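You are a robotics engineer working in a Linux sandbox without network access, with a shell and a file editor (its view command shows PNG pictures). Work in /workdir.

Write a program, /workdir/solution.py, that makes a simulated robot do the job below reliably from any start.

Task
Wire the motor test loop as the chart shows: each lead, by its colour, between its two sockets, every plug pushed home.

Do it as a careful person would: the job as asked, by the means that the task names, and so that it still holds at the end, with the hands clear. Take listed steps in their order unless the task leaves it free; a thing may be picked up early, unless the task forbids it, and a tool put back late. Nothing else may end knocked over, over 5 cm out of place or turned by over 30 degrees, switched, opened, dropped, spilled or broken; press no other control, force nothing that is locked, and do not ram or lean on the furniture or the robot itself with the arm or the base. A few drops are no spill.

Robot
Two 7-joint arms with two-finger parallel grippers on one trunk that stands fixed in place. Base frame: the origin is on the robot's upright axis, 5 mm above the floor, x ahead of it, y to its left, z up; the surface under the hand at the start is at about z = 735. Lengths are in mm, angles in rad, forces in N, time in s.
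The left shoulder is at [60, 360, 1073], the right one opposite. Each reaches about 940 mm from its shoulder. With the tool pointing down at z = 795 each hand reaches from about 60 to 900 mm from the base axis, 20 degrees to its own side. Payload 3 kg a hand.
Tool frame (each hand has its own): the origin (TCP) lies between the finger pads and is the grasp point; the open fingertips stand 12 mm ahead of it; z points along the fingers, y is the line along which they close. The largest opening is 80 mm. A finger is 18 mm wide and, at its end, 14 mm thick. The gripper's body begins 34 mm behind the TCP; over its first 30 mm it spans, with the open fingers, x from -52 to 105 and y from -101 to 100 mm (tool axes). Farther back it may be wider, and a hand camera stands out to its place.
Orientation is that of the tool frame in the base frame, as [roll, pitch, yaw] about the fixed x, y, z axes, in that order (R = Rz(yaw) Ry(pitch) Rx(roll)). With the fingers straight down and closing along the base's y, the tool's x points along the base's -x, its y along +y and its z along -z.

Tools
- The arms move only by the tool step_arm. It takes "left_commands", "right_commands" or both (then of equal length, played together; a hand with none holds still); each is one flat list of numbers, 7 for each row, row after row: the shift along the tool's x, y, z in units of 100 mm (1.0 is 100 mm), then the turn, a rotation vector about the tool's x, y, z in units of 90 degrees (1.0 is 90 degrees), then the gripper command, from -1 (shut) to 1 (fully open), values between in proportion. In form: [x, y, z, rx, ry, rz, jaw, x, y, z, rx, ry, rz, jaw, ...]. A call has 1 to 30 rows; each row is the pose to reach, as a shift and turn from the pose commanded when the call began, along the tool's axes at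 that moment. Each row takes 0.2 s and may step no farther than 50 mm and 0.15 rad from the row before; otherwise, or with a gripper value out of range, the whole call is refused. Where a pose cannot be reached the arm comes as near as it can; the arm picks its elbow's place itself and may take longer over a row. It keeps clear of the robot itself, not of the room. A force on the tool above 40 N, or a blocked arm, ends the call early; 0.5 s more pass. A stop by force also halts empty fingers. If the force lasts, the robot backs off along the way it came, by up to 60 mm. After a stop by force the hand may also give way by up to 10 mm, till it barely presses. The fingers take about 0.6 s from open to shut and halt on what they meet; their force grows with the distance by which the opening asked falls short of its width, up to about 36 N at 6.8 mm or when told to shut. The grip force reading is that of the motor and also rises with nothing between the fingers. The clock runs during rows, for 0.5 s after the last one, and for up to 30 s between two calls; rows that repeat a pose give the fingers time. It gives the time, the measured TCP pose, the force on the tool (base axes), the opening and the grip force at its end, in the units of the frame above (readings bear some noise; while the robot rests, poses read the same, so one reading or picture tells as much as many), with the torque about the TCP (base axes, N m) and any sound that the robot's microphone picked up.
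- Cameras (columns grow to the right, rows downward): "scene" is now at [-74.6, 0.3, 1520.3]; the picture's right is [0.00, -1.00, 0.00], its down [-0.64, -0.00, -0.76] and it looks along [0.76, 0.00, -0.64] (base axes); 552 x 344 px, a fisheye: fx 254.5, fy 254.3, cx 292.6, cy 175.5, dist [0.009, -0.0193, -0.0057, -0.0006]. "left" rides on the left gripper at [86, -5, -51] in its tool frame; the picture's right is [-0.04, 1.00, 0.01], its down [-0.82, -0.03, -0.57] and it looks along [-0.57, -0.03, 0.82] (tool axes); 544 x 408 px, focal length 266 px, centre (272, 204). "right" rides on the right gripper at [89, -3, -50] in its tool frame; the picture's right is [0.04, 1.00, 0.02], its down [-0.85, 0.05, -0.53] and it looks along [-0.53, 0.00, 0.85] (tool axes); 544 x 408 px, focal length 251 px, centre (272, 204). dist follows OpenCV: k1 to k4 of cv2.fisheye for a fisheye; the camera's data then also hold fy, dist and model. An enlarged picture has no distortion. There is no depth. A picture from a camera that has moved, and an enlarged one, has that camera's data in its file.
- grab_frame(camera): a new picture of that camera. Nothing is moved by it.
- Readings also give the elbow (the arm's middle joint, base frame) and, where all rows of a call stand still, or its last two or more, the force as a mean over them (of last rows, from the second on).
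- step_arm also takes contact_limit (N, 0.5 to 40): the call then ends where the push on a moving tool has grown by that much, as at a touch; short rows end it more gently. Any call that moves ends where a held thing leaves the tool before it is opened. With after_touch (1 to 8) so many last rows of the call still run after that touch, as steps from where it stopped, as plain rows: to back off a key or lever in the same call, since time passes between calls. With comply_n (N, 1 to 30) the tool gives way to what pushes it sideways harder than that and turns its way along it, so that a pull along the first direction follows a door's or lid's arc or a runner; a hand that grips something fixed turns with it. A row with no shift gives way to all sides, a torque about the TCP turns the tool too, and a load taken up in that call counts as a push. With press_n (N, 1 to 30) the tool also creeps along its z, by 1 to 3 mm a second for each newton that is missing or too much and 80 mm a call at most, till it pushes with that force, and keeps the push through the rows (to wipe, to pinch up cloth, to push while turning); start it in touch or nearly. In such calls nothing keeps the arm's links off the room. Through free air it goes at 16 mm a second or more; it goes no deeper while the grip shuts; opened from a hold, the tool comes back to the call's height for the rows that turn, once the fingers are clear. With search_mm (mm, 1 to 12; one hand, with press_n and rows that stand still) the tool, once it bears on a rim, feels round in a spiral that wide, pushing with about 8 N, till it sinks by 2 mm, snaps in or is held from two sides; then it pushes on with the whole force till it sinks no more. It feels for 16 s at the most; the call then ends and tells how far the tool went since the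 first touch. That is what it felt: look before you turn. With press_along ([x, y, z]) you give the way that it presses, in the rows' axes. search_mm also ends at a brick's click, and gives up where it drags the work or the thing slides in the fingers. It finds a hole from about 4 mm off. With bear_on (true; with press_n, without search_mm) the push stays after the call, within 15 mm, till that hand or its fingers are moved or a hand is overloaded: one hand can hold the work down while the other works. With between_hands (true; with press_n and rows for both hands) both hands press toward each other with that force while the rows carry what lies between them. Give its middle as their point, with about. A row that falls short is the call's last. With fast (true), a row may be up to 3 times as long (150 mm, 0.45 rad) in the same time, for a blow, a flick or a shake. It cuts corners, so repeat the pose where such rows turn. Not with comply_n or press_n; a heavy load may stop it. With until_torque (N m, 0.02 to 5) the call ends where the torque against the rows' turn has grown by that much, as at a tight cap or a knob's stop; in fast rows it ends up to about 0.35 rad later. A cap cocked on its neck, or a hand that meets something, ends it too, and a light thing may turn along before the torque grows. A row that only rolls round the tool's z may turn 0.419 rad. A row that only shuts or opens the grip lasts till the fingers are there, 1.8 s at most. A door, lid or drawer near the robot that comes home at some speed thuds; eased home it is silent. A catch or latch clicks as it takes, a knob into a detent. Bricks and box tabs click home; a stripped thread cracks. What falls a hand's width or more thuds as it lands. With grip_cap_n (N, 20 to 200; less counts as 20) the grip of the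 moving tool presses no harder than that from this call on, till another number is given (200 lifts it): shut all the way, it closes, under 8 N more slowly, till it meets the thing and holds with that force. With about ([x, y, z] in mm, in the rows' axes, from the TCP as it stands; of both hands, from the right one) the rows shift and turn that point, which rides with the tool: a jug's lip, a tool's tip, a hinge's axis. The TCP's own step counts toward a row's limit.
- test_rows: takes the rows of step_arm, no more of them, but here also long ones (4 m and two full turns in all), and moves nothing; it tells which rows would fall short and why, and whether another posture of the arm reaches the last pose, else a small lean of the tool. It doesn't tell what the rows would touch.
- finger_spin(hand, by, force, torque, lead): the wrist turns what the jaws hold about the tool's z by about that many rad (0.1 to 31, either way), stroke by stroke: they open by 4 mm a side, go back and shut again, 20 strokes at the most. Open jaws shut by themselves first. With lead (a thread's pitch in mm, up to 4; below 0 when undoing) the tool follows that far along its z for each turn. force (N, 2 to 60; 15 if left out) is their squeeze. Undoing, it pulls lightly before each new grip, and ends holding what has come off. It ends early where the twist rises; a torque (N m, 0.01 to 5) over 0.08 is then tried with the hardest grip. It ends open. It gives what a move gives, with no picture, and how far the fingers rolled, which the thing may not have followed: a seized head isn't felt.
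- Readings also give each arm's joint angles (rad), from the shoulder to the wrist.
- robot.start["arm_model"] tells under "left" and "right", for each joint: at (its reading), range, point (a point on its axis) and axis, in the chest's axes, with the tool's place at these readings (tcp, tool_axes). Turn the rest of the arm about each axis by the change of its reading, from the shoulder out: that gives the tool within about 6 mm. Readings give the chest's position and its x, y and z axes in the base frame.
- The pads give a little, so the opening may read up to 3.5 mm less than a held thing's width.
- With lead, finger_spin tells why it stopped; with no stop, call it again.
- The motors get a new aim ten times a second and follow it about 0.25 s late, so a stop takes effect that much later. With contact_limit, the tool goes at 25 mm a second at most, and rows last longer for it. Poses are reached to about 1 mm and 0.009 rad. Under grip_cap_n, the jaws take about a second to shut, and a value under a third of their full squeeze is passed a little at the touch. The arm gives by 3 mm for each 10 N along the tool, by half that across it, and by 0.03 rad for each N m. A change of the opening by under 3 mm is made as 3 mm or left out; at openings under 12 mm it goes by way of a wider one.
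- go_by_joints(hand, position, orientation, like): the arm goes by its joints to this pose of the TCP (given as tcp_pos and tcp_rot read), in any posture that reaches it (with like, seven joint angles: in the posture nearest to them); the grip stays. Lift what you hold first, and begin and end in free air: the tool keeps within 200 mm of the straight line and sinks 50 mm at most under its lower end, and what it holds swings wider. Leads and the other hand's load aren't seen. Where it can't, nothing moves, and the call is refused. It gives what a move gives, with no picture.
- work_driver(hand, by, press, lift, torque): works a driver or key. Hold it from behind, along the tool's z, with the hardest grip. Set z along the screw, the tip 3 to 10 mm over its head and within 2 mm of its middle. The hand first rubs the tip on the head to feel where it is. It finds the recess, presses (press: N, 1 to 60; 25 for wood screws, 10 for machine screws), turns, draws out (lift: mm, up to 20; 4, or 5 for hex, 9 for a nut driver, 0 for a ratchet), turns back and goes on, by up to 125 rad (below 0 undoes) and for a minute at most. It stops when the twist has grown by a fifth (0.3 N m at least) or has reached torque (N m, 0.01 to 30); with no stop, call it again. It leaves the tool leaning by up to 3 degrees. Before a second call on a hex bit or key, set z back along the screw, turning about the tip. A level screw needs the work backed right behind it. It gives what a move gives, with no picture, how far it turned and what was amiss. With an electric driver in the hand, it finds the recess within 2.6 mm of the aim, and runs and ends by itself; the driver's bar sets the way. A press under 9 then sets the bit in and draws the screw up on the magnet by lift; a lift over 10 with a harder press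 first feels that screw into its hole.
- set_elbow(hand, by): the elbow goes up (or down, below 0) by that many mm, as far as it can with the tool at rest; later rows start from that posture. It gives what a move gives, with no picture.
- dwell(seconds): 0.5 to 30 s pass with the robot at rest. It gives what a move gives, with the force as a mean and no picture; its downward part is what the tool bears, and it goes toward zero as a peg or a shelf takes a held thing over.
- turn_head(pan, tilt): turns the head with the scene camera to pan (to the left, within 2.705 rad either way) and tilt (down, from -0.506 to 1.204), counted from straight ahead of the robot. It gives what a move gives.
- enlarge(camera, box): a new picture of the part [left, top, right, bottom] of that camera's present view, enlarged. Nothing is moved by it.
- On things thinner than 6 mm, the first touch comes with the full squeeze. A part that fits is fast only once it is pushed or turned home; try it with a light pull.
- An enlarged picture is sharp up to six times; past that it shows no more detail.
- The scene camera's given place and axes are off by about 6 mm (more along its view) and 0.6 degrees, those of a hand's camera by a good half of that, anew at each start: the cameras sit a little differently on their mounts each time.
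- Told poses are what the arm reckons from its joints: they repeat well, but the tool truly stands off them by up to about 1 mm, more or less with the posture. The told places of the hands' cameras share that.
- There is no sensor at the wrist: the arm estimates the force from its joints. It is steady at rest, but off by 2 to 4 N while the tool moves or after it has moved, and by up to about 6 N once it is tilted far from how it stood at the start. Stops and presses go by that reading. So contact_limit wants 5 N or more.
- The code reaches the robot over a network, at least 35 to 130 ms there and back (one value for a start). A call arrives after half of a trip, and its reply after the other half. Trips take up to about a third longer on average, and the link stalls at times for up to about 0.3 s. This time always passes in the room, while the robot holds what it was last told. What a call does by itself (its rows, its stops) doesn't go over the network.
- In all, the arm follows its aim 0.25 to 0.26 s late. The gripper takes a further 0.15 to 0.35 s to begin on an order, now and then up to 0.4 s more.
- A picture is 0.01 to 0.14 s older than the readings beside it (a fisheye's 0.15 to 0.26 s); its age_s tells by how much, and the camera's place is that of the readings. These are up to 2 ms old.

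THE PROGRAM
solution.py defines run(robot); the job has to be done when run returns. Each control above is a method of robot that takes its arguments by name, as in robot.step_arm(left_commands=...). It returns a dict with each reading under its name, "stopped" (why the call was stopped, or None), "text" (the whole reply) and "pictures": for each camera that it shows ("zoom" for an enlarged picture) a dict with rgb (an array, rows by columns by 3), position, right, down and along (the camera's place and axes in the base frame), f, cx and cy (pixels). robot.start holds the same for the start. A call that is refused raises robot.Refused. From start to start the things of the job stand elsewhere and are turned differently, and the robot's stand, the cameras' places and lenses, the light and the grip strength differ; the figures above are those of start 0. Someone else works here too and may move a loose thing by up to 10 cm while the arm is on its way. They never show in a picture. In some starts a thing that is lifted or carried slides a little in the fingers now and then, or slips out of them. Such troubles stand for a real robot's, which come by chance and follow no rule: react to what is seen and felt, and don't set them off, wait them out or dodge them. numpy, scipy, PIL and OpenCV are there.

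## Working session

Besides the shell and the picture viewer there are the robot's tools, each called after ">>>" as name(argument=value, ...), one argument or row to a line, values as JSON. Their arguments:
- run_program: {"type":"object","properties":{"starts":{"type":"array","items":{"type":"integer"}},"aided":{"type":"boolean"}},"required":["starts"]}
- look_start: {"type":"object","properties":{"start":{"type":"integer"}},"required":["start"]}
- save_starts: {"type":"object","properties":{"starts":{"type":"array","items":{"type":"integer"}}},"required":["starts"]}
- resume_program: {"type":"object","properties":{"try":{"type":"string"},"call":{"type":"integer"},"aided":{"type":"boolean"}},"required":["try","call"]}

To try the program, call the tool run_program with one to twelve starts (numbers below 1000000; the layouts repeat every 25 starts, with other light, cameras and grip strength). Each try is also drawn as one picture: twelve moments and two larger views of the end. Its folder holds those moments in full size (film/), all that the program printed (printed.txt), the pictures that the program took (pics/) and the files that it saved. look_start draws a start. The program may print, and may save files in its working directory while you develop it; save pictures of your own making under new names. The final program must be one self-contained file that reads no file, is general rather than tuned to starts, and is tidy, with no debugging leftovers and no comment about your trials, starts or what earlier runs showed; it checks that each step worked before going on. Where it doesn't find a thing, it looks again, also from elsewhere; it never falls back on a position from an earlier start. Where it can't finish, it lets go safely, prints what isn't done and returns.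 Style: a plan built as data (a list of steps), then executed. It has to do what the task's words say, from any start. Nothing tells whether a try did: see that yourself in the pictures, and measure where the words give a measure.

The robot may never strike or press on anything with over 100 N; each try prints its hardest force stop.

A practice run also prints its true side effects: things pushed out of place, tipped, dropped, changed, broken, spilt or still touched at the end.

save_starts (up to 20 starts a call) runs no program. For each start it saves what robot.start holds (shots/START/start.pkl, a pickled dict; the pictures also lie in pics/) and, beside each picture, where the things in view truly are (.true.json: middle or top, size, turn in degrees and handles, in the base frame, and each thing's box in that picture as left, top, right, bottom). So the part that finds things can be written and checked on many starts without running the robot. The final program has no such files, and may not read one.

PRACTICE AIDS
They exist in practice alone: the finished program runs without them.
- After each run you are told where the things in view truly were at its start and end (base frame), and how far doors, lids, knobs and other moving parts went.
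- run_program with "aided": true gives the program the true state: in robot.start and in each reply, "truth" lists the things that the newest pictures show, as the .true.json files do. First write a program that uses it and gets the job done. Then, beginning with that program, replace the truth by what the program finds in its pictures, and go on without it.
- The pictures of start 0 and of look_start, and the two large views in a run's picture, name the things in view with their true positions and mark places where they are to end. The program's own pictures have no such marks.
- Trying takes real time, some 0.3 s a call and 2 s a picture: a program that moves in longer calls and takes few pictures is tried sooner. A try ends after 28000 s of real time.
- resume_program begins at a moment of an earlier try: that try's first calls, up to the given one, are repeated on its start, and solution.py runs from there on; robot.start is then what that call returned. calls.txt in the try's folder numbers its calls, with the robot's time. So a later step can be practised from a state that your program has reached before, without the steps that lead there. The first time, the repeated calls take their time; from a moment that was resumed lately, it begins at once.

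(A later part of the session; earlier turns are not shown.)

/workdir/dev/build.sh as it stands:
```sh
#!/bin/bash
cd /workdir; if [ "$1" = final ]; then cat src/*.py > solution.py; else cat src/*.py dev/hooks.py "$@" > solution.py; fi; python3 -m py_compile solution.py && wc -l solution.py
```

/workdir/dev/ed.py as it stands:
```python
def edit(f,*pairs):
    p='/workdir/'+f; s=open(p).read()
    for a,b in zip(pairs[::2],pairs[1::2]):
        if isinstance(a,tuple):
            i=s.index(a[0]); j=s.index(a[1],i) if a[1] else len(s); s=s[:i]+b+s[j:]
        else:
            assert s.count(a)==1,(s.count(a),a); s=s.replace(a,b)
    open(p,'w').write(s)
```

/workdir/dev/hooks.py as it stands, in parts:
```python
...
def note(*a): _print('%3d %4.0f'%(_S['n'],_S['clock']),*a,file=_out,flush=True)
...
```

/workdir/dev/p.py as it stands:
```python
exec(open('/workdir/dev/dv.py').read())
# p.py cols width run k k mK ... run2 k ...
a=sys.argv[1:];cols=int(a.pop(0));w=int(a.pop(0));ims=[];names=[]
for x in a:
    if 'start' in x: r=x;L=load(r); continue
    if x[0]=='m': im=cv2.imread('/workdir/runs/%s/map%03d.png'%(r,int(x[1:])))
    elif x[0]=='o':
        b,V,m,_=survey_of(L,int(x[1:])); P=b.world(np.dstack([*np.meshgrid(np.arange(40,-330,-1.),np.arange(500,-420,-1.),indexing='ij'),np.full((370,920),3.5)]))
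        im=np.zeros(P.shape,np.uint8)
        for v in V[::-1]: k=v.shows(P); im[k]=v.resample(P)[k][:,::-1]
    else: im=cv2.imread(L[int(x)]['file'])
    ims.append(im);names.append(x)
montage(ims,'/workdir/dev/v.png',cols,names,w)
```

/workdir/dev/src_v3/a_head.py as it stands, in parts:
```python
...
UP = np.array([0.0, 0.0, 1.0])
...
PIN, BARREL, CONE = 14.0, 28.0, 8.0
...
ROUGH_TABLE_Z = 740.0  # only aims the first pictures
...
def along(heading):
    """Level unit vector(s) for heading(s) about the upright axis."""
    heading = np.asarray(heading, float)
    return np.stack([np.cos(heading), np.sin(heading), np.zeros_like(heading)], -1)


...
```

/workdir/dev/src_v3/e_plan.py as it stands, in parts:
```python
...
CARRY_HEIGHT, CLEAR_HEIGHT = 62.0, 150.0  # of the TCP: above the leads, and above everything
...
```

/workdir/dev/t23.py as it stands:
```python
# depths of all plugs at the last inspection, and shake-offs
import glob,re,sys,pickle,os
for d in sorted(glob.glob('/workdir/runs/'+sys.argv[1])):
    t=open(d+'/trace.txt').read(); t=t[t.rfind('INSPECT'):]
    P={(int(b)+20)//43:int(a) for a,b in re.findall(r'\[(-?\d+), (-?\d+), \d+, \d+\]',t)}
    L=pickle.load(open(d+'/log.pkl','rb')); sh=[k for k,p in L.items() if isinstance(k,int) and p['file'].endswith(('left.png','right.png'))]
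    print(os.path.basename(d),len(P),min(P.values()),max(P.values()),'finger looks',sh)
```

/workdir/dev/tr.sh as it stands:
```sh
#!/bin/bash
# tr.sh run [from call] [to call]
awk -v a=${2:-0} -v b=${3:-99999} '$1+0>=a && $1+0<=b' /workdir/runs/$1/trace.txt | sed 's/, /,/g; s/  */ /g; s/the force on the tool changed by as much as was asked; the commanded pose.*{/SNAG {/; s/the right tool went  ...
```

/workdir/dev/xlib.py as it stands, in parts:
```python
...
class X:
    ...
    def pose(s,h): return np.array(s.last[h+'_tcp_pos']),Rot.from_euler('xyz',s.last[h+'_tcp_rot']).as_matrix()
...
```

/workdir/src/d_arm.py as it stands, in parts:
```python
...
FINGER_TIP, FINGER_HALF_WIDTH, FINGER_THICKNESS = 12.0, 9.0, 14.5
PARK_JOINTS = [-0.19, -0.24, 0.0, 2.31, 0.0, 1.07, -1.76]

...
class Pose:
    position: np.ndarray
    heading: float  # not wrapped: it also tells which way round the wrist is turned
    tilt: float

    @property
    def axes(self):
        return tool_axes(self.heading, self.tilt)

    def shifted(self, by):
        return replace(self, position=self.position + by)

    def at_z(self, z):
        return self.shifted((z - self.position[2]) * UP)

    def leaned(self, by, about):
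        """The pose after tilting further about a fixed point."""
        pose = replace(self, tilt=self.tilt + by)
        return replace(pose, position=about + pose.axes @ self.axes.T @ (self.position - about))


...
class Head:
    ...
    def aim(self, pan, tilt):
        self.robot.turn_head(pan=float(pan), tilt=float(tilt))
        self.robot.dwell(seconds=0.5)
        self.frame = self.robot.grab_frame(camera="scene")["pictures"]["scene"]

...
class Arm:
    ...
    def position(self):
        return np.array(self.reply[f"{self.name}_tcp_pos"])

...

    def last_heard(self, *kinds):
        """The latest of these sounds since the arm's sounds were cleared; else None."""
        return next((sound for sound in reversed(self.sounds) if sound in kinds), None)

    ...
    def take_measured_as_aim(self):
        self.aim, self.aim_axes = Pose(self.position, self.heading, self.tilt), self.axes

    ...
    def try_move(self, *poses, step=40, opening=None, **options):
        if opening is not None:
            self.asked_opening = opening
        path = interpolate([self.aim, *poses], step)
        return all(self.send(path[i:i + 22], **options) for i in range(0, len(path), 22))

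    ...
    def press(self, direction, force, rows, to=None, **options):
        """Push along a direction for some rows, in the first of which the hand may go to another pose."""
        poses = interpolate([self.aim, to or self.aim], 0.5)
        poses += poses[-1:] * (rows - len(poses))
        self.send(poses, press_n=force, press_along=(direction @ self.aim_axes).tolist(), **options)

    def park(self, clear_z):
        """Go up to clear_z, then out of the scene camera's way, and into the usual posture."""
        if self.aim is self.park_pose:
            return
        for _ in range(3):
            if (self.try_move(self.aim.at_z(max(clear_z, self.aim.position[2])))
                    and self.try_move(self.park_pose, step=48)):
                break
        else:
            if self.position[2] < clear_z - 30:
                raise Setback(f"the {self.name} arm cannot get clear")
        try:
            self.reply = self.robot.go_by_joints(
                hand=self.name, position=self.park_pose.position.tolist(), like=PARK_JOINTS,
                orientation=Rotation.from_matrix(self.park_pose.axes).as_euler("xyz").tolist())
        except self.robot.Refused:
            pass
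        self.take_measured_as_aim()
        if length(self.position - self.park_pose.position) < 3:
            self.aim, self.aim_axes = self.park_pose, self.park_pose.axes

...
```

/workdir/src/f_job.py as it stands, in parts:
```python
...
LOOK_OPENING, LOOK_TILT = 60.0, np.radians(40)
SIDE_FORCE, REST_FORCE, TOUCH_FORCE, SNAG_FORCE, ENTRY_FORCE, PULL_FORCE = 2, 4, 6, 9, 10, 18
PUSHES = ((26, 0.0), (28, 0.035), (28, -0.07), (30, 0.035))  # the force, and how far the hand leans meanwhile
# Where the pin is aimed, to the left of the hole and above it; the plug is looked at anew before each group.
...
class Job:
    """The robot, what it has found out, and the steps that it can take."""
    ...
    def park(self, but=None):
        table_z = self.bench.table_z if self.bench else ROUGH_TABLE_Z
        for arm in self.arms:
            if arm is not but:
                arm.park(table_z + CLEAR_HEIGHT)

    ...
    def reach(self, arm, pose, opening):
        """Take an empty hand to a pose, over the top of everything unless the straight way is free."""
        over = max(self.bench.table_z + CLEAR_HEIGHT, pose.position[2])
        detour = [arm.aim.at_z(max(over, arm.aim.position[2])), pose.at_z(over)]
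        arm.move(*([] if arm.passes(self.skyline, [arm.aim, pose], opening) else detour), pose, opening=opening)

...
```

View /workdir/dev/v.png

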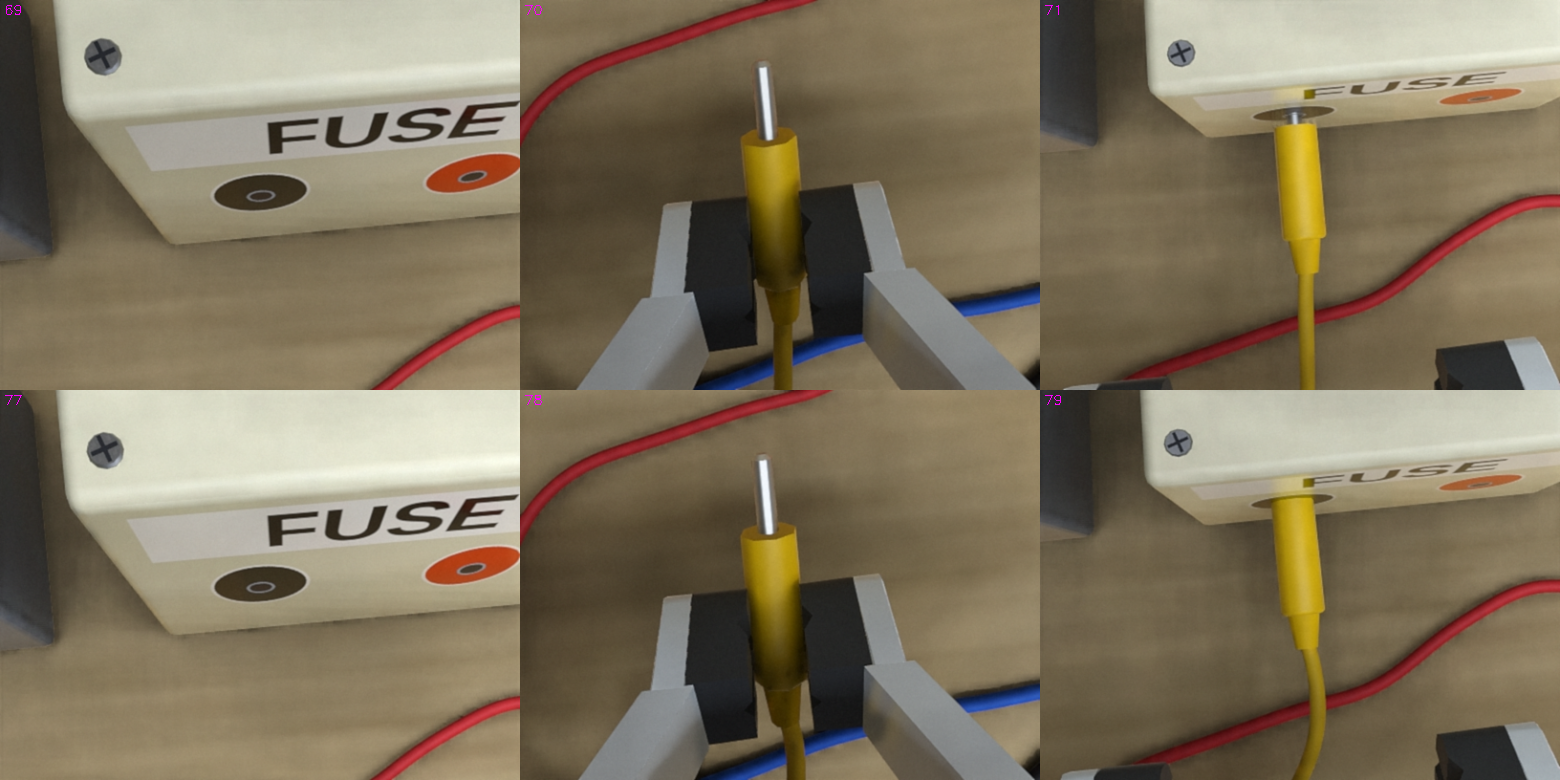

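```bash
cd /workdir && for f in $(grep -l "PUSH HOME" runs/03[0-9]*/trace.txt runs/040*/trace.txt); do echo "$f $(date -r $f +%H:%M)"; grep -A3 "PUSH HOME" $f | grep -v "^--" | sed 's/  */ /g' | awk '/PUSH/{printf "\n   gap %.1f",$6} /took/{printf " op %s grip %s",$7,$9} /push /{printf " %s %s",$4,$5} /reply/{printf " REPLY"} /PRINT/{printf " OUT"}'; echo; done | grep -v "^$"; grep -n "def push_again" -A12 dev/src_v3/f_job.py; ls -la --time-style=+%H:%M dev/e4*.py dev/x*.py
```

```text
runs/032_start18/trace.txt 23:10
   gap -3.8 op 8.8 grip 28 False c2.7,-0.3,-0.9 OUT
   gap -3.8 op 8.8 grip 29 False c2.5,0.2,-0.9 OUT
runs/032_start21/trace.txt 23:08
   gap -3.8 op 9.2 grip 30 False c3.9,-2.3,-0.7 OUT
runs/032_start22/trace.txt 23:15
   gap 2.2 op 0.0 grip 24 REPLY False c1.8,0.3,0.0
   gap -2.3 op 9.4 grip 31 False c6.6,-1.2,-1.9 OUT
runs/033_start12/trace.txt 23:50
   gap 5.7 op 9.2 grip 38 True c7.1,-1.7,-1.1
   gap 5.5 op 9.0 grip 38 True c6.3,-0.6,-0.7
   gap 4.5 op 9.2 grip 38 True c5.5,1.8,0.1
runs/033_start20/trace.txt 23:44
   gap 5.7 op 9.4 grip 40 True c6.6,-0.8,-0.2
   gap 5.5 op 9.2 grip 40 True c5.6,0.2,-0.3
   gap 4.8 op 9.4 grip 40 True c5.3,1.7,-0.9
runs/033_start23/trace.txt 23:44
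   gap 6.0 op 9.2 grip 24 True c10.6,0.3,-0.5
   gap 6.5 op 9.2 grip 24 True c11.1,-0.2,-1.0
   gap 6.5 op 9.6 grip 24 True c7.0,0.2,-0.3
runs/033_start24/trace.txt 23:49
   gap 7.0 op 9.2 grip 28 True c16.1,-0.7,0.3
   gap 7.3 op 9.4 grip 28 True c13.0,0.3,-1.4
   gap 7.5 op 9.2 grip 27 True c12.9,1.2,0.1
runs/033_start6/trace.txt 00:14
   gap 4.5 op 8.6 grip 24 True c11.8,-0.3,-1.3
   gap 5.5 op 2.0 grip 24 OUT
   gap 4.8 op 9.0 grip 24 True c8.1,-0.6,-1.2
runs/033_start7/trace.txt 23:49
   gap 9.0 op 9.5 grip 36 True c5.4,-0.6,-0.6
   gap 5.7 op 9.5 grip 37 True c4.7,1.2,0.0
   gap 6.7 op 9.5 grip 37 True c6.2,1.8,-1.4
runs/040_start67/trace.txt 04:24
   gap 2.7 REPLY op 1.6 grip 32 OUT
463:    def push_again(self, seat, number, gap):
464-        """Push a plug in a socket from behind its barrel; one that has never snapped in is taken out."""
465-        arm, tilt = seat.arm, PLUG_TILTS[0]
466-        pose = self.seat_pose(arm, number, gap + BARREL + CONE + 3, finger_drop(tilt) - PLUG_RADIUS - 3, tilt)
467-        arm.move(pose.shifted(25 * UP), opening=20)
468-        arm.try_move(pose, step=3, contact_limit=TOUCH_FORCE)
469-        arm.sounds.clear()
470-        arm.set_opening(0)
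471-        seat.snapped = arm.opening > 2.5 and (self.push(arm, self.sockets_for[arm][number]) or seat.snapped)
472-        if seat.snapped:
473-            self.leave_plug(arm)
474-        else:
475-            arm.try_move(arm.aim.shifted(-30 * self.inward), step=2)
-rw-r--r-- 1 agent agent 1655 15:50 dev/e4.py
-rw-r--r-- 1 agent agent  419 22:32 dev/e40.py
-rw-r--r-- 1 agent agent  568 23:20 dev/e41.py
-rw-r--r-- 1 agent agent  989 00:20 dev/e42.py
-rw-r--r-- 1 agent agent   26 00:20 dev/e43.py
-rw-r--r-- 1 agent agent  248 00:52 dev/e44.py
-rw-r--r-- 1 agent agent 2238 02:00 dev/e45.py
-rw-r--r-- 1 agent agent 1113 18:05 dev/x1.py
-rw-r--r-- 1 agent agent 3848 15:43 dev/xlib.py
```

```bash
cd /workdir && cat dev/e41.py; for f in runs/03[1-9]*/trace.txt runs/040*/trace.txt; do grep -A2 " do .* op \(56\|40\) front 1[0-9] " $f | sed 's/  */ /g' | awk '/ do /{s="";for(i=1;i<=NF;i++) if($i=="tilt") s=$(i+1)" op"$(i+3)} /took/&&s{print s, ($7>11.5||$7<6.5)?"BAD "$7:"ok"; s=""}'; done | sort | uniq -c; cat runs/039*/trace.txt runs/040*/trace.txt | grep PRINT | sed 's/.*PRINT [a-z]* lead: //; s/.*PRINT //; s/[0-9.]* mm//' | sort | uniq -c | sort -rn
```

```text
# ramp the push to see the snap force; from the sixth plug on leave the push to push_again
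_push0=Job.push
def _ramp(j,arm,socket):
    if _S['ctx']=='push_again': return _push0(j,arm,socket)
    k=_S['inj']=_S.get('inj',-1)+1
    if k<4:
        for f in (12,14,16,18,20,22,24,26,28,30):
            arm.press(j.inward,f,8,comply_n=2)
            if arm.last_heard('snap'): break
        note('   RAMP',f,arm.last_heard('snap'))
    elif k>6: return _push0(j,arm,socket)
    arm.press(j.inward,4,8,comply_n=2)
    return arm.last_heard('snap')=='snap'
Job.push=_ramp
      2 0 op40 ok
     16 30 op40 ok
      1 30 op56 BAD 24.8
      3 30 op56 ok
      4 44 op40 ok
      1 44 op56 BAD 24.8
      1 44 op56 BAD 26.4
      6 44 op56 ok
     15 All leads are connected.
      8 seen from close by, it cannot be taken there; trying again
      5 the fingers do not hold it (they are  apart); trying again
      5 Could not plug in an end: the right arm cannot get clear
      4 the plug does not sit well in the fingers; trying again
      1 the plug does not go in; trying again
      1 it is caught on something; trying again
      1 it does not lie where it was seen; trying again
      1 a plug is not in its socket; trying again
      1 Not done: the blue lead(s).
```

```bash
cd /workdir && python3 - <<'E'
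exec(open('dev/ed.py').read())
edit('src/d_arm.py',
'''    def last_heard(self''','''    @property
    def is_cramped(self):
        """Whether the forearm has rolled over, so that the wrist bends the way in which it has little range."""
        roll, bend = self.reply[f"{self.name}_joint angles"][4:6]
        return abs(roll) > 2.2 and bend < -0.2

    def last_heard(self''',
('    def park(self, clear_z):','        else:\n            if self.position[2] < clear_z'),
'''    def park(self, clear_z, backward):
        """Go up to clear_z and out of the scene camera's way, backing off if need be, and into the usual posture."""
        if self.aim is self.park_pose:
            return
        for _ in range(4):
            if (self.try_move(self.aim.at_z(max(clear_z, self.aim.position[2])))
                    and self.try_move(self.park_pose, step=48)):
                break
            self.try_move(self.aim.shifted(50 * backward + 10 * UP), step=15, contact_limit=SNAG_FORCE)
''',
'''PARK_JOINTS = [''','''SIDE_FORCE, REST_FORCE, TOUCH_FORCE, SNAG_FORCE, ENTRY_FORCE = 2, 4, 6, 9, 10
PARK_JOINTS = [''')
edit('src/f_job.py',
'SIDE_FORCE, REST_FORCE, TOUCH_FORCE, SNAG_FORCE, ENTRY_FORCE, PULL_FORCE = 2, 4, 6, 9, 10, 18\n','',
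'''        table_z = self.bench.table_z if self.bench else ROUGH_TABLE_Z
''','''        table_z, inward = (self.bench.table_z, self.inward) if self.bench else (ROUGH_TABLE_Z, along(0))
''','arm.park(table_z + CLEAR_HEIGHT)','arm.park(table_z + CLEAR_HEIGHT, -inward)',
'''        over = max(self.bench.table_z + CLEAR_HEIGHT, pose.position[2])
''','''        if arm.is_cramped:
            self.park()
        over = max(self.bench.table_z + CLEAR_HEIGHT, pose.position[2])
''')
E
grep -n "PULL_FORCE" src/*.py
cat > dev/e51.py <<'E'
# roll the forearm over before some grasps; leave some pushes to push_again
_reach0=Job.reach
def _reach(j,arm,pose,op):
    _reach0(j,arm,pose,op)
    if _S['ctx']=='touch_down' and pose.tilt>0.4 and arm.reply[arm.name+'_joint angles'][5]<0.5 and _S.get('flips',0)<5 and not _S.pop('skip',0):
        q=arm.reply[arm.name+'_joint angles']; s=np.sign(q[4]); p=arm.aim
        arm.try_move(p.shifted(-90*j.inward+25*UP))
        try:
            arm.reply=j.robot.go_by_joints(hand=arm.name,position=arm.position.tolist(),orientation=arm.reply[arm.name+'_tcp_rot'],like=[q[0]+.5,q[1],q[2]-.5,q[3]-.2,2.7*s,-.35,q[6]+q[4]-2.7*s])
        except j.robot.Refused: pass
        arm.take_measured_as_aim(); arm.try_move(p); _S['flips']=_S.get('flips',0)+arm.is_cramped; _S['skip']=arm.is_cramped
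        note('   FLIP',arm.is_cramped,arm.reply[arm.name+'_joint angles'])
Job.reach=_reach
_push0=Job.push
def _weak(j,arm,socket):
    k=_S['inj']=_S.get('inj',-1)+(_S['ctx']!='push_again')
    if _S['ctx']=='push_again' or k%3: return _push0(j,arm,socket)
    arm.press(j.inward,4,8,comply_n=2)
    return arm.last_heard('snap')=='snap'
Job.push=_weak
E
dev/build.sh dev/e51.py
```

```text
2003 solution.py
```

>>> run_program(
  starts=[75,76,77,78,81,99],
  aided=true,
)

```text
start 75: the program ran to its end; ended at 1141 s after 675 calls; force stops 0; side effects: none; picture: runs/043_start75/film.png
truly, at the start (base frame, mm): red test lead middle [628.0, -26.0, 738.0]; red plug middle [672.0, 196.0, 741.0], turned -31.0 degrees; red plug middle [633.0, -252.0, 741.0], turned 165.0 degrees; yellow test lead middle [595.0, 81.0, 739.0]; yellow plug middle [668.0, 297.0, 741.0], turned -3.0 degrees; yellow plug middle [531.0, -109.0, 741.0], turned 136.0 degrees; green test lead middle [740.0, 32.0, 739.0]; green plug middle [799.0, 247.0, 741.0], turned 150.0 degrees; green plug middle [739.0, -190.0, 741.0], turned 137.0 degrees; blue test lead middle [584.0, 27.0, 738.0]; blue plug middle [559.0, 270.0, 741.0], turned 7.0 degrees; blue plug middle [608.0, -215.0, 741.0], turned 13.0 degrees; black test lead middle [706.0, 5.0, 738.0]; black plug middle [766.0, 237.0, 741.0], turned -15.0 degrees; black plug middle [727.0, -225.0, 741.0], turned -140.0 degrees; orange fuse link middle [704.0, 452.0, 749.0], turned -154.0 degrees
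truly, at the end (base frame, mm): red test lead middle [665.0, 143.0, 752.0]; red plug middle [785.0, 67.0, 768.0], turned -96.0 degrees; yellow test lead middle [672.0, -26.0, 751.0]; yellow plug middle [789.0, 113.0, 768.0], turned -63.0 degrees; yellow plug middle [758.0, -192.0, 768.0], turned -96.0 degrees; green test lead middle [641.0, -204.0, 747.0]; green plug middle [763.0, -145.0, 768.0], turned -94.0 degrees; green plug middle [745.0, -321.0, 768.0], turned -96.0 degrees; blue test lead middle [643.0, -151.0, 749.0]; blue plug middle [772.0, -62.0, 768.0], turned 84.0 degrees; blue plug middle [750.0, -275.0, 768.0], turned 85.0 degrees; black test lead middle [680.0, 125.0, 754.0]; black plug middle [776.0, -16.0, 768.0], turned -96.0 degrees; orange fuse link middle [704.0, 452.0, 749.0], turned -154.0 degrees; brown spares box lid flap middle [629.0, -617.0, 737.0], turned to 0.0 degrees (shut 90.0, open 0.0); brown spares box left lid wing middle [521.0, -695.0, 737.0], turned to 0.0 degrees (shut 90.0, open 0.0)
truly, parts that move: brown spares box lid flap turns from 90 (shut) to 0 (open) degrees: 0 at the start, 0 to 0 on the way, 0 at the end; brown spares box left lid wing turns from 90 (shut) to 0 (open) degrees: 0 at the start, 0 to 0 on the way, 0 at the end; brown spares box lid turns from 90 (shut) to 0 (open) degrees: 0 at the start, 0 to 0 on the way, 0 at the end; brown spares box right lid wing turns from 90 (shut) to 0 (open) degrees: 0 at the start, 0 to 0 on the way, 0 at the end
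blue lead: a plug is not in its socket; trying again
All leads are connected.

start 76: the program ran to its end; ended at 1201 s after 697 calls; force stops 0; side effects: none; picture: runs/043_start76/film.png
truly, at the start (base frame, mm): red test lead middle [726.0, 75.0, 738.0]; red plug middle [765.0, 310.0, 738.0], turned 2.0 degrees; red plug middle [652.0, -154.0, 738.0], turned 167.0 degrees; yellow test lead middle [606.0, -26.0, 735.0]; yellow plug middle [620.0, 200.0, 738.0], turned 150.0 degrees; yellow plug middle [523.0, -223.0, 738.0], turned -47.0 degrees; green test lead middle [715.0, -42.0, 737.0]; green plug middle [723.0, 201.0, 738.0], turned 0.0 degrees; green plug middle [692.0, -285.0, 738.0], turned 178.0 degrees; blue test lead middle [649.0, 32.0, 736.0]; blue plug middle [680.0, 272.0, 738.0], turned 166.0 degrees; blue plug middle [620.0, -207.0, 738.0], turned -12.0 degrees; black test lead middle [728.0, -118.0, 735.0]; black plug middle [756.0, 125.0, 738.0], turned 166.0 degrees; black plug middle [711.0, -360.0, 738.0], turned 2.0 degrees
truly, at the end (base frame, mm): red test lead middle [674.0, 100.0, 745.0]; red plug middle [791.0, 37.0, 765.0], turned 84.0 degrees; yellow test lead middle [677.0, -72.0, 750.0]; yellow plug middle [766.0, -221.0, 765.0], turned 84.0 degrees; green test lead middle [647.0, -227.0, 749.0]; green plug middle [753.0, -351.0, 765.0], turned -51.0 degrees; green plug middle [770.0, -177.0, 765.0], turned -98.0 degrees; blue test lead middle [652.0, -189.0, 749.0]; blue plug middle [778.0, -92.0, 765.0], turned 83.0 degrees; blue plug middle [757.0, -306.0, 765.0], turned -96.0 degrees; black test lead middle [698.0, 108.0, 750.0]; black plug middle [808.0, 211.0, 765.0], turned 85.0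 degrees; black plug middle [783.0, -47.0, 765.0], turned -96.0 degrees; orange fuse link middle [715.0, 346.0, 746.0], turned -86.0 degrees; black dimmer knob middle [730.0, 408.0, 741.0], turned -72.0 degrees; brown spares box lid flap middle [635.0, -648.0, 734.0], turned to 0.0 degrees (shut 90.0, open 0.0)
truly, parts that move: brown spares box lid flap turns from 90 (shut) to 0 (open) degrees: 0 at the start, 0 to 0 on the way, 0 at the end; brown spares box left lid wing turns from 90 (shut) to 0 (open) degrees: 0 at the start, 0 to 0 on the way, 0 at the end; brown spares box lid turns from 90 (shut) to 0 (open) degrees: 0 at the start, 0 to 0 on the way, 0 at the end
black lead: it is caught on something; trying again
black lead: the left arm did not get there (out of reach); trying again
blue lead: a plug is not in its socket; trying again
yellow lead: a plug is not in its socket; trying again
All leads are connected.

start 77: the program ran to its end; ended at 1389 s after 867 calls; force stops 0; side effects: none; picture: runs/043_start77/film.png
truly, at the start (base frame, mm): red test lead middle [698.0, -26.0, 737.0]; red plug middle [705.0, 203.0, 739.0], turned -20.0 degrees; red plug middle [591.0, -221.0, 738.0], turned 133.0 degrees; yellow test lead middle [542.0, -65.0, 735.0]; yellow plug middle [528.0, 155.0, 739.0], turned 14.0 degrees; yellow plug middle [482.0, -286.0, 739.0], turned -56.0 degrees; green test lead middle [668.0, -122.0, 737.0]; green plug middle [756.0, 102.0, 738.0], turned -21.0 degrees; green plug middle [556.0, -322.0, 739.0], turned 149.0 degrees; blue test lead middle [562.0, -111.0, 735.0]; blue plug middle [625.0, 120.0, 739.0], turned 131.0 degrees; blue plug middle [523.0, -343.0, 739.0], turned 116.0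 degrees; black test lead middle [635.0, -117.0, 736.0]; black plug middle [663.0, 97.0, 739.0], turned -175.0 degrees; black plug middle [619.0, -331.0, 738.0], turned -43.0 degrees
truly, at the end (base frame, mm): red test lead middle [675.0, 75.0, 750.0]; red plug middle [776.0, -27.0, 767.0], turned -102.0 degrees; red plug middle [805.0, 100.0, 767.0], turned -105.0 degrees; yellow test lead middle [657.0, -106.0, 756.0]; yellow plug middle [787.0, 19.0, 767.0], turned -103.0 degrees; yellow plug middle [719.0, -281.0, 767.0], turned 83.0 degrees; green test lead middle [599.0, -314.0, 750.0]; green plug middle [730.0, -234.0, 767.0], turned 77.0 degrees; green plug middle [690.0, -408.0, 767.0], turned 78.0 degrees; blue test lead middle [608.0, -229.0, 745.0]; blue plug middle [701.0, -361.0, 767.0], turned 76.0 degrees; blue plug middle [747.0, -154.0, 767.0], turned 77.0 degrees; black test lead middle [692.0, 34.0, 762.0]; black plug middle [816.0, 146.0, 767.0], turned 78.0 degrees; black plug middle [758.0, -107.0, 767.0], turned -99.0 degrees; brown spares box lid flap middle [541.0, -687.0, 735.0], turned to 0.0 degrees (shut 90.0, open 0.0)
truly, parts that move: brown spares box lid flap turns from 90 (shut) to 0 (open) degrees: 0 at the start, 0 to 0 on the way, 0 at the end; brown spares box left lid wing turns from 90 (shut) to 0 (open) degrees: 0 at the start, 0 to 0 on the way, 0 at the end; brown spares box lid turns from 90 (shut) to 0 (open) degrees: 0 at the start, 0 to 0 on the way, 0 at the end; brown spares box right lid wing turns from 90 (shut) to 0 (open) degrees: 0 at the start, 0 to 0 on the way, 0 at the end
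red lead: the left arm did not get there (out of reach); trying again
black lead: the left arm did not get there (out of reach); trying again
green lead: the right arm did not get there (out of reach); trying again
black lead: it is caught on something; trying again
black lead: the left arm did not get there (out of reach); trying again
black lead: the left arm did not get there (out of reach); trying again
green lead: seen from close by, it cannot be taken there; trying again
All leads are connected.

start 78: the program ran to its end; ended at 1123 s after 678 calls; force stops 0; side effects: none; picture: runs/043_start78/film.png
truly, at the start (base frame, mm): red test lead middle [690.0, 88.0, 740.0]; red plug middle [776.0, 287.0, 742.0], turned 113.0 degrees; red plug middle [633.0, -145.0, 742.0], turned 167.0 degrees; yellow test lead middle [571.0, 88.0, 739.0]; yellow plug middle [591.0, 315.0, 742.0], turned -38.0 degrees; yellow plug middle [536.0, -126.0, 742.0], turned 134.0 degrees; green test lead middle [714.0, -60.0, 739.0]; green plug middle [796.0, 160.0, 743.0], turned -7.0 degrees; green plug middle [711.0, -281.0, 743.0], turned -138.0 degrees; blue test lead middle [615.0, 25.0, 739.0]; blue plug middle [689.0, 244.0, 742.0], turned 145.0 degrees; blue plug middle [584.0, -209.0, 742.0], turned -27.0 degrees; black test lead middle [667.0, -105.0, 739.0]; black plug middle [698.0, 138.0, 742.0], turned 141.0 degrees; black plug middle [639.0, -347.0, 742.0], turned -3.0 degrees; black dimmer knob middle [704.0, 454.0, 745.0], turned -59.0 degrees
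truly, at the end (base frame, mm): red test lead middle [665.0, 130.0, 753.0]; red plug middle [783.0, 62.0, 770.0], turned -96.0 degrees; red plug middle [796.0, 191.0, 770.0], turned 84.0 degrees; yellow test lead middle [668.0, -35.0, 750.0]; yellow plug middle [788.0, 109.0, 770.0], turned -94.0 degrees; yellow plug middle [756.0, -196.0, 770.0], turned -98.0 degrees; green test lead middle [643.0, -199.0, 749.0]; green plug middle [743.0, -326.0, 770.0], turned -94.0 degrees; green plug middle [761.0, -150.0, 770.0], turned -97.0 degrees; blue test lead middle [641.0, -156.0, 750.0]; blue plug middle [770.0, -67.0, 770.0], turned 83.0 degrees; blue plug middle [748.0, -279.0, 771.0], turned 82.0 degrees; black test lead middle [677.0, 119.0, 749.0]; black plug middle [774.0, -20.0, 770.0], turned 85.0 degrees; black dimmer knob middle [704.0, 454.0, 745.0], turned -59.0 degrees; brown spares box lid flap middle [627.0, -621.0, 739.0], turned to 0.0 degrees (shut 90.0, open 0.0)
truly, parts that move: brown spares box lid flap turns from 90 (shut) to 0 (open) degrees: 0 at the start, 0 to 0 on the way, 0 at the end; brown spares box left lid wing turns from 90 (shut) to 0 (open) degrees: 0 at the start, 0 to 0 on the way, 0 at the end; brown spares box lid turns from 90 (shut) to 0 (open) degrees: 0 at the start, 0 to 0 on the way, 0 at the end; brown spares box right lid wing turns from 90 (shut) to 0 (open) degrees: 0 at the start, 0 to 0 on the way, 0 at the end
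black lead: the plug does not go in; trying again
yellow lead: the left arm did not get there (out of reach); trying again
All leads are connected.

start 81: the program ran to its end; ended at 1149 s after 690 calls; force stops 1, the hardest at 49 N; side effects: none; picture: runs/043_start81/film.png
truly, at the start (base frame, mm): red test lead middle [679.0, 44.0, 745.0]; red plug middle [654.0, 282.0, 748.0], turned 1.0 degrees; red plug middle [640.0, -183.0, 748.0], turned 147.0 degrees; yellow test lead middle [558.0, 55.0, 746.0]; yellow plug middle [616.0, 267.0, 749.0], turned -122.0 degrees; yellow plug middle [518.0, -178.0, 748.0], turned 7.0 degrees; green test lead middle [750.0, 101.0, 746.0]; green plug middle [729.0, 326.0, 748.0], turned -29.0 degrees; green plug middle [704.0, -125.0, 748.0], turned 160.0 degrees; blue test lead middle [602.0, -23.0, 745.0]; blue plug middle [579.0, 210.0, 748.0], turned -138.0 degrees; blue plug middle [604.0, -260.0, 748.0], turned 16.0 degrees; black test lead middle [730.0, -1.0, 745.0]; black plug middle [679.0, 234.0, 748.0], turned 168.0 degrees; black plug middle [749.0, -238.0, 748.0], turned 1.0 degrees; orange fuse link middle [675.0, 497.0, 755.0], turned -54.0 degrees
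truly, at the end (base frame, mm): red test lead middle [653.0, 200.0, 756.0]; red plug middle [778.0, 132.0, 774.0], turned 90.0 degrees; red plug middle [779.0, 262.0, 774.0], turned 89.0 degrees; yellow test lead middle [683.0, 27.0, 756.0]; yellow plug middle [779.0, 177.0, 774.0], turned -91.0 degrees; yellow plug middle [776.0, -128.0, 774.0], turned 91.0 degrees; green test lead middle [680.0, -215.0, 754.0]; green plug middle [777.0, -83.0, 774.0], turned -90.0 degrees; green plug middle [775.0, -258.0, 774.0], turned 91.0 degrees; blue test lead middle [659.0, -101.0, 757.0]; blue plug middle [777.0, 2.0, 774.0], turned -92.0 degrees; blue plug middle [776.0, -213.0, 774.0], turned 89.0 degrees; black test lead middle [667.0, 182.0, 753.0]; black plug middle [780.0, 307.0, 774.0], turned -92.0 degrees; orange fuse link middle [675.0, 497.0, 755.0], turned -54.0 degrees; black dimmer knob middle [660.0, 543.0, 750.0], turned -131.0 degrees
truly, parts that move: brown spares box lid flap turns from 90 (shut) to 0 (open) degrees: 0 at the start, 0 to 0 on the way, 0 at the end; brown spares box left lid wing turns from 90 (shut) to 0 (open) degrees: 0 at the start, 0 to 0 on the way, 0 at the end; brown spares box lid turns from 90 (shut) to 0 (open) degrees: 0 at the start, 0 to 0 on the way, 0 at the end; brown spares box right lid wing turns from 90 (shut) to 0 (open) degrees: 0 at the start, 0 to 0 on the way, 0 at the end
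green lead: it is caught on something; trying again
black lead: the fingers do not hold it (they are 0.0 mm apart); trying again
black lead: it is caught on something; trying again
blue lead: a plug is not in its socket; trying again
All leads are connected.

start 99: the program ran to its end; ended at 958 s after 571 calls; force stops 0; side effects: none; picture: runs/043_start99/film.png
truly, at the start (base frame, mm): red test lead middle [593.0, 39.0, 746.0]; red plug middle [627.0, 281.0, 749.0], turned 5.0 degrees; red plug middle [559.0, -203.0, 749.0], turned 170.0 degrees; yellow test lead middle [584.0, 104.0, 747.0]; yellow plug middle [538.0, 333.0, 749.0], turned 169.0 degrees; yellow plug middle [614.0, -120.0, 749.0], turned -18.0 degrees; green test lead middle [753.0, 161.0, 746.0]; green plug middle [656.0, 357.0, 749.0], turned -122.0 degrees; green plug middle [761.0, -79.0, 749.0], turned 165.0 degrees; blue test lead middle [683.0, 12.0, 748.0]; blue plug middle [579.0, 218.0, 749.0], turned 16.0 degrees; blue plug middle [685.0, -213.0, 749.0], turned 168.0 degrees; black test lead middle [686.0, -8.0, 746.0]; black plug middle [648.0, 214.0, 749.0], turned -26.0 degrees; black plug middle [725.0, -239.0, 749.0], turned 179.0 degrees; orange fuse link middle [653.0, 469.0, 757.0], turned -60.0 degrees
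truly, at the end (base frame, mm): red test lead middle [629.0, 233.0, 757.0]; red plug middle [746.0, 319.0, 777.0], turned -82.0 degrees; yellow test lead middle [662.0, 74.0, 756.0]; yellow plug middle [753.0, 236.0, 777.0], turned -70.0 degrees; yellow plug middle [776.0, -70.0, 777.0], turned -87.0 degrees; green test lead middle [660.0, -109.0, 759.0]; green plug middle [773.0, -23.0, 777.0], turned 94.0 degrees; green plug middle [786.0, -200.0, 777.0], turned 94.0 degrees; blue test lead middle [661.0, -74.0, 758.0]; blue plug middle [782.0, -153.0, 777.0], turned 95.0 degrees; black test lead middle [644.0, 213.0, 756.0]; black plug middle [763.0, 106.0, 777.0], turned 93.0 degrees; orange fuse link middle [653.0, 469.0, 757.0], turned -60.0 degrees; black dimmer knob middle [612.0, 601.0, 752.0], turned -45.0 degrees; brown spares box left lid wing middle [631.0, -607.0, 745.0], turned to 0.0 degrees (shut 90.0, open 0.0); brown spares box lid flap middle [724.0, -511.0, 745.0], turned to 0.0 degrees (shut 90.0, open 0.0)
truly, parts that move: brown spares box left lid wing turns from 90 (shut) to 0 (open) degrees: 0 at the start, 0 to 0 on the way, 0 at the end; brown spares box lid flap turns from 90 (shut) to 0 (open) degrees: 0 at the start, 0 to 0 on the way, 0 at the end; brown spares box lid turns from 90 (shut) to 0 (open) degrees: 0 at the start, 0 to 0 on the way, 0 at the end; brown spares box left back ear turns from 90 (shut) to 0 (open) degrees: 0 at the start, 0 to 0 on the way, 0 at the end
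All leads are connected.
```

```bash
cd /workdir && python3 dev/t23.py '043*'; python3 dev/t23.py '040*'; for f in runs/043*/trace.txt; do echo "$f flips $(grep -c 'FLIP True' $f)"; grep -A3 "PUSH HOME" $f | grep -v "^--" | sed 's/  */ /g' | awk '/PUSH/{printf "\n   %s s%s gap %.1f",$1,$5,$6} /took/{printf " op %s grip %s",$7,$9} /push /{printf " %s %s",$4,$5} /reply/{printf " REPLY"} /PRINT/{printf " OUT"} /seat/{printf " %s",$4}'; echo; done | grep -v "^$"; grep -h -B3 -A3 "passed its limit" runs/043*/trace.txt | cut -c1-200
```

```text
043_start75 10 -12 -11 finger looks [33, 54, 77, 131]
043_start76 10 -11 -10 finger looks [34, 39, 40, 56, 85]
043_start77 10 -12 -11 finger looks [44, 57, 62, 78, 83, 97, 126, 127, 132, 140, 149, 163, 168, 173]
043_start78 10 -11 -10 finger looks [57, 67, 72, 93, 98, 111]
043_start81 10 -12 -10 finger looks [34, 40, 61, 67, 88, 143]
043_start99 10 -11 -10 finger looks [34, 47, 60, 113]
040_start67 10 -11 -10 finger looks [31, 93, 115, 120, 125, 130]
040_start68 10 -11 -10 finger looks [33, 38]
040_start69 10 -11 -10 finger looks [71]
040_start70 10 -11 -10 finger looks [33, 71]
040_start71 10 -10 -9 finger looks [96]
040_start72 10 -11 -10 finger looks [34, 59]
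040_start73 10 -11 -11 finger looks [34, 103]
runs/043_start75/trace.txt flips 3
   123 s4 gap 6.0 op 9.2 grip 29 True c11.7,0.5,0.0 p41
   268 s9 gap 6.0 op 9.2 grip 30 True c14.7,0.4,-1.5 p70
   409 s1 gap 6.0 op 9.2 grip 30 True c11.3,-0.2,-1.6 p94
   450 s7 gap 6.5 op 9.2 grip 30 True c13.3,1.1,-0.8 p102
   581 s8 gap 7.0 op 1.3 grip 30 REPLY OUT
runs/043_start76/trace.txt flips 3
   175 s4 gap 6.3 op 9.0 grip 31 True c15.7,0.5,0.2 p48
   324 s9 gap 4.5 op 8.8 grip 31 True c16.1,1.9,2.4 p80
   485 s5 gap 0.0 op 0.0 grip 24 OUT p109
   593 s7 gap 5.2 op 1.8 grip 30 OUT p133
runs/043_start77/trace.txt flips 3
   97 s3 gap 5.5 op 9.4 grip 35 True c6.1,1.5,0.2 p36
   367 s7 gap 7.0 op 9.4 grip 35 True c7.0,0.3,0.1 p91
   506 s8 gap 6.0 op 9.4 grip 35 True c5.9,1.1,-0.8 p121
   821 s9 gap 5.3 op 9.4 grip 35 True c5.1,0.9,-0.2 p189
runs/043_start78/trace.txt flips 3
   100 s6 gap 5.8 op 9.4 grip 34 True c11.1,0.8,-0.5 p36
   350 s0 gap 6.0 op 9.4 grip 34 True c9.9,-0.5,-0.8 p80
   535 s3 gap 5.2 op 9.2 grip 34 True c9.5,-1.2,-0.9 p119
   642 s8 gap 6.0 op 9.4 grip 34 True c10.1,0.8,-1.0 p143
runs/043_start81/trace.txt flips 4
   168 s6 gap 4.8 op 8.7 grip 43 True c7.9,-1.9,1.5 p48
   338 s0 gap 4.7 op 8.7 grip 43 True c5.7,0.6,0.1 p83
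   484 s7 gap 4.3 op 8.7 grip 43 True c5.9,0.7,0.1 p112
   593 s8 gap 4.3 REPLY op 1.0 grip 43 OUT
runs/043_start99/trace.txt flips 0
   127 s6 gap 6.5 op 9.2 grip 39 True c5.9,-0.7,-0.2 p42
   296 s0 gap 5.0 op 9.2 grip 39 True c5.4,1.1,-0.7 p76
   407 s3 gap 8.3 op 8.9 grip 39 True c8.6,0.8,-0.2 p100
   538 s5 gap 6.3 op 9.2 grip 40 True c6.0,0.3,-1.1 p129
578  986    took rise 0.2 op 9.0 grip 43
588 1005    insert p136 True nose -0.6 pitch 0/[1] rest0 |-9.0,-0.3,-0.9 c-5.7,-0.7,-0.7
593 1011    PUSH HOME 8 4.25000000000004
596 1016   reply 1 (right hand): the force on the tool passed its limit at 49 N (the readings are from after the {} [-2.2, -0.3, 3.1] 1.0
596 1016    took rise 0.2 op 1.0 grip 43
601 1028 PRINT blue lead: a plug is not in its socket; trying again
601 1028    seat p137 8 False -4.3 [[-11, -23, 31, 90], [-93, -261, 5, 90]]Traceback (most recent call last):
  File "/workdir/dev/t23.py", line 7, in <module>
    print(os.path.basename(d),len(P),min(P.values()),max(P.values()),'finger looks',sh)
                                     ~~~^^^^^^^^^^^^
ValueError: min() iterable argument is empty
```

```bash
cd /workdir && python3 - <<'E'
exec(open('dev/ed.py').read())
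edit('src/f_job.py','gap + BARREL + CONE + 3, finger_drop','gap + BARREL + CONE, finger_drop','Push a plug in a socket from behind its barrel;','Push a plug in a socket by the end of its barrel;')
E
dev/tr.sh 043_start76 455 500; dev/tr.sh 043_start75 570 590; python3 dev/p.py 3 520 043_start76 107 108 109 133 48 80
```

```text
458 754 == p104 blue R at [-157,-144] lead -90 hand -90 tilt 30 op 22 front 19 cost 0.2/0.7 -> socket 5 top [-103,-140] land [-105,-200] -24
458 754 saw [([-157,-152],-89,0.91),([-144,330],85,0.9)] [[-143,332,5,90],[-157,-152,5,90]]
461 759 do p105 blue R at [-156,-146] lead -92 hand -72 tilt 30 op 28 front 17 cost 0.6/1.1 -> socket 5 top [-103,-150] land [-105,-200] -24
467 770 took rise -0.3 op 9.2 grip 31
469 778 reply 8 (right hand): SNAG {} [3.4,-2.1,-3.1] 9.2
480 814 insert p108 True nose -4.7 pitch -2/[52] rest0 |-9.3,0.4,0.2 c-7.5,0.5,-0.7
485 821 PUSH HOME 5 0
488 826 took rise -0.3 op 0.0 grip 24
494 838 PRINT blue lead: a plug is not in its socket; trying again
494 838 seat p109 5 False 3.8 [[-106,-165,6,86],[-20,-23,23,128]]
571 998 reply {'right hand out of reach,approached as far as the arm can': 'row 2 (row 2: joint 5,6 at its end (1 is at the shoulder); short by 20.0 mm and 0.105 rad)'} [
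574 1002 reply {'right hand out of reach,approached as far as the arm can': 'row 1 (row 1: joint 5,6 at its end (1 is at the shoulder); short by 4.0 mm and 0.017 rad)'} [
577 1006 reply {'right hand out of reach,approached as far as the arm can': 'row 1 (row 1: joint 5,6 at its end (1 is at the shoulder); short by 9.0 mm and 0.052 rad)'} [
581 1017 PUSH HOME 8 7.000000000000013
584 1022 took rise -0.3 op 1.3 grip 30
585 1023 reply 6 (right hand): the held thing left the tool; the commanded pose is now the measured one {} [-0.7,0.7,0.5] 0.0
590 1032 PRINT blue lead: a plug is not in its socket; trying again
590 1032 seat p126 8 False -7.0 [[-30,-253,5,90]]
```

View /workdir/dev/v.png

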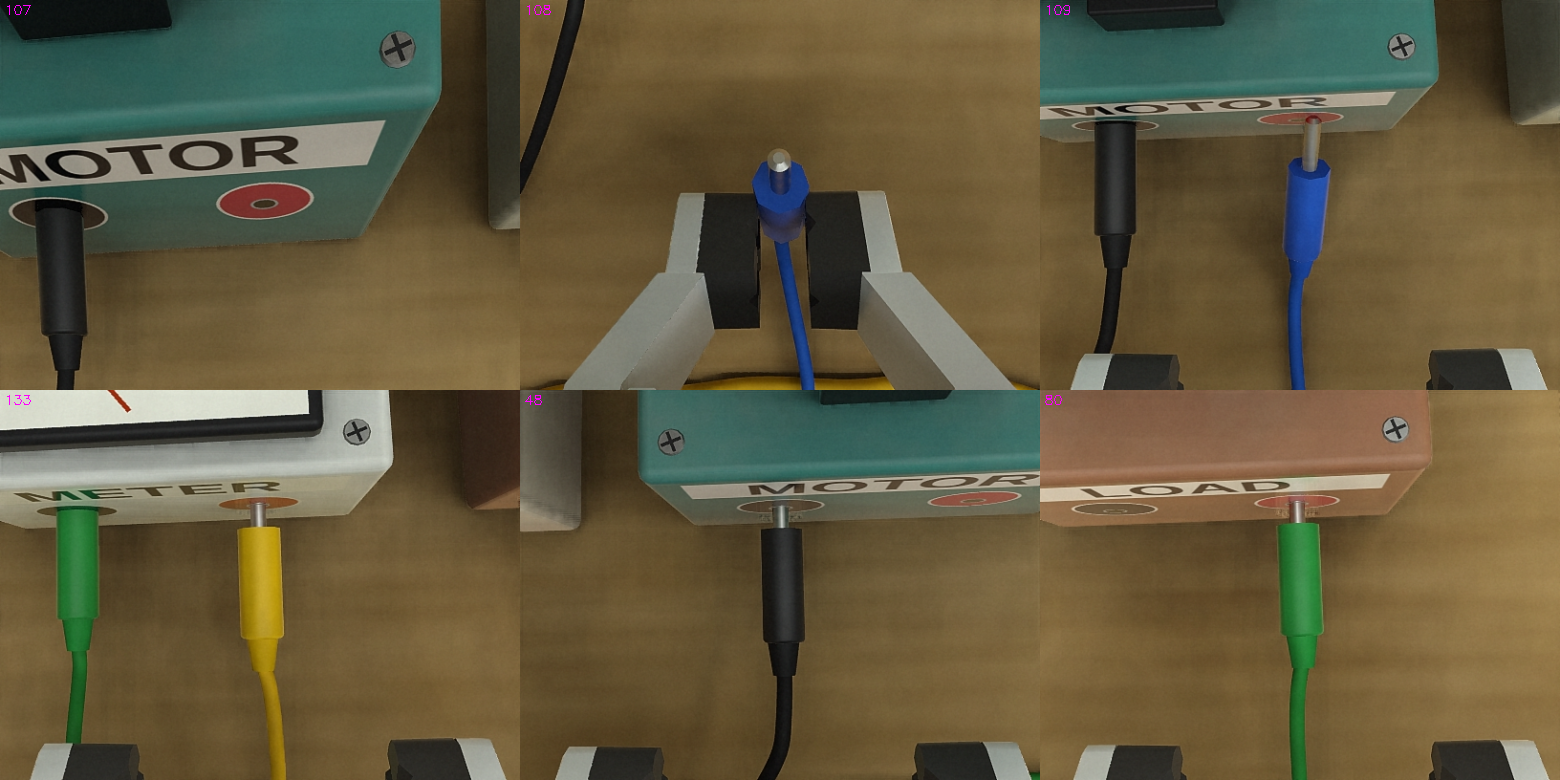

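```bash
cd /workdir && sed -n '/^_push0/,$p' dev/e51.py | sed 's/ or k%3:/ or k%4==3:/' > dev/e52.py && cat dev/e52.py && dev/build.sh dev/e52.py && grep -n "gap + BARREL" solution.py
```

```text
_push0=Job.push
def _weak(j,arm,socket):
    k=_S['inj']=_S.get('inj',-1)+(_S['ctx']!='push_again')
    if _S['ctx']=='push_again' or k%4==3: return _push0(j,arm,socket)
    arm.press(j.inward,4,8,comply_n=2)
    return arm.last_heard('snap')=='snap'
Job.push=_weak
1990 solution.py
1817:        pose = self.seat_pose(arm, number, gap + BARREL + CONE, finger_drop(tilt) - PLUG_RADIUS - 3, tilt)
```

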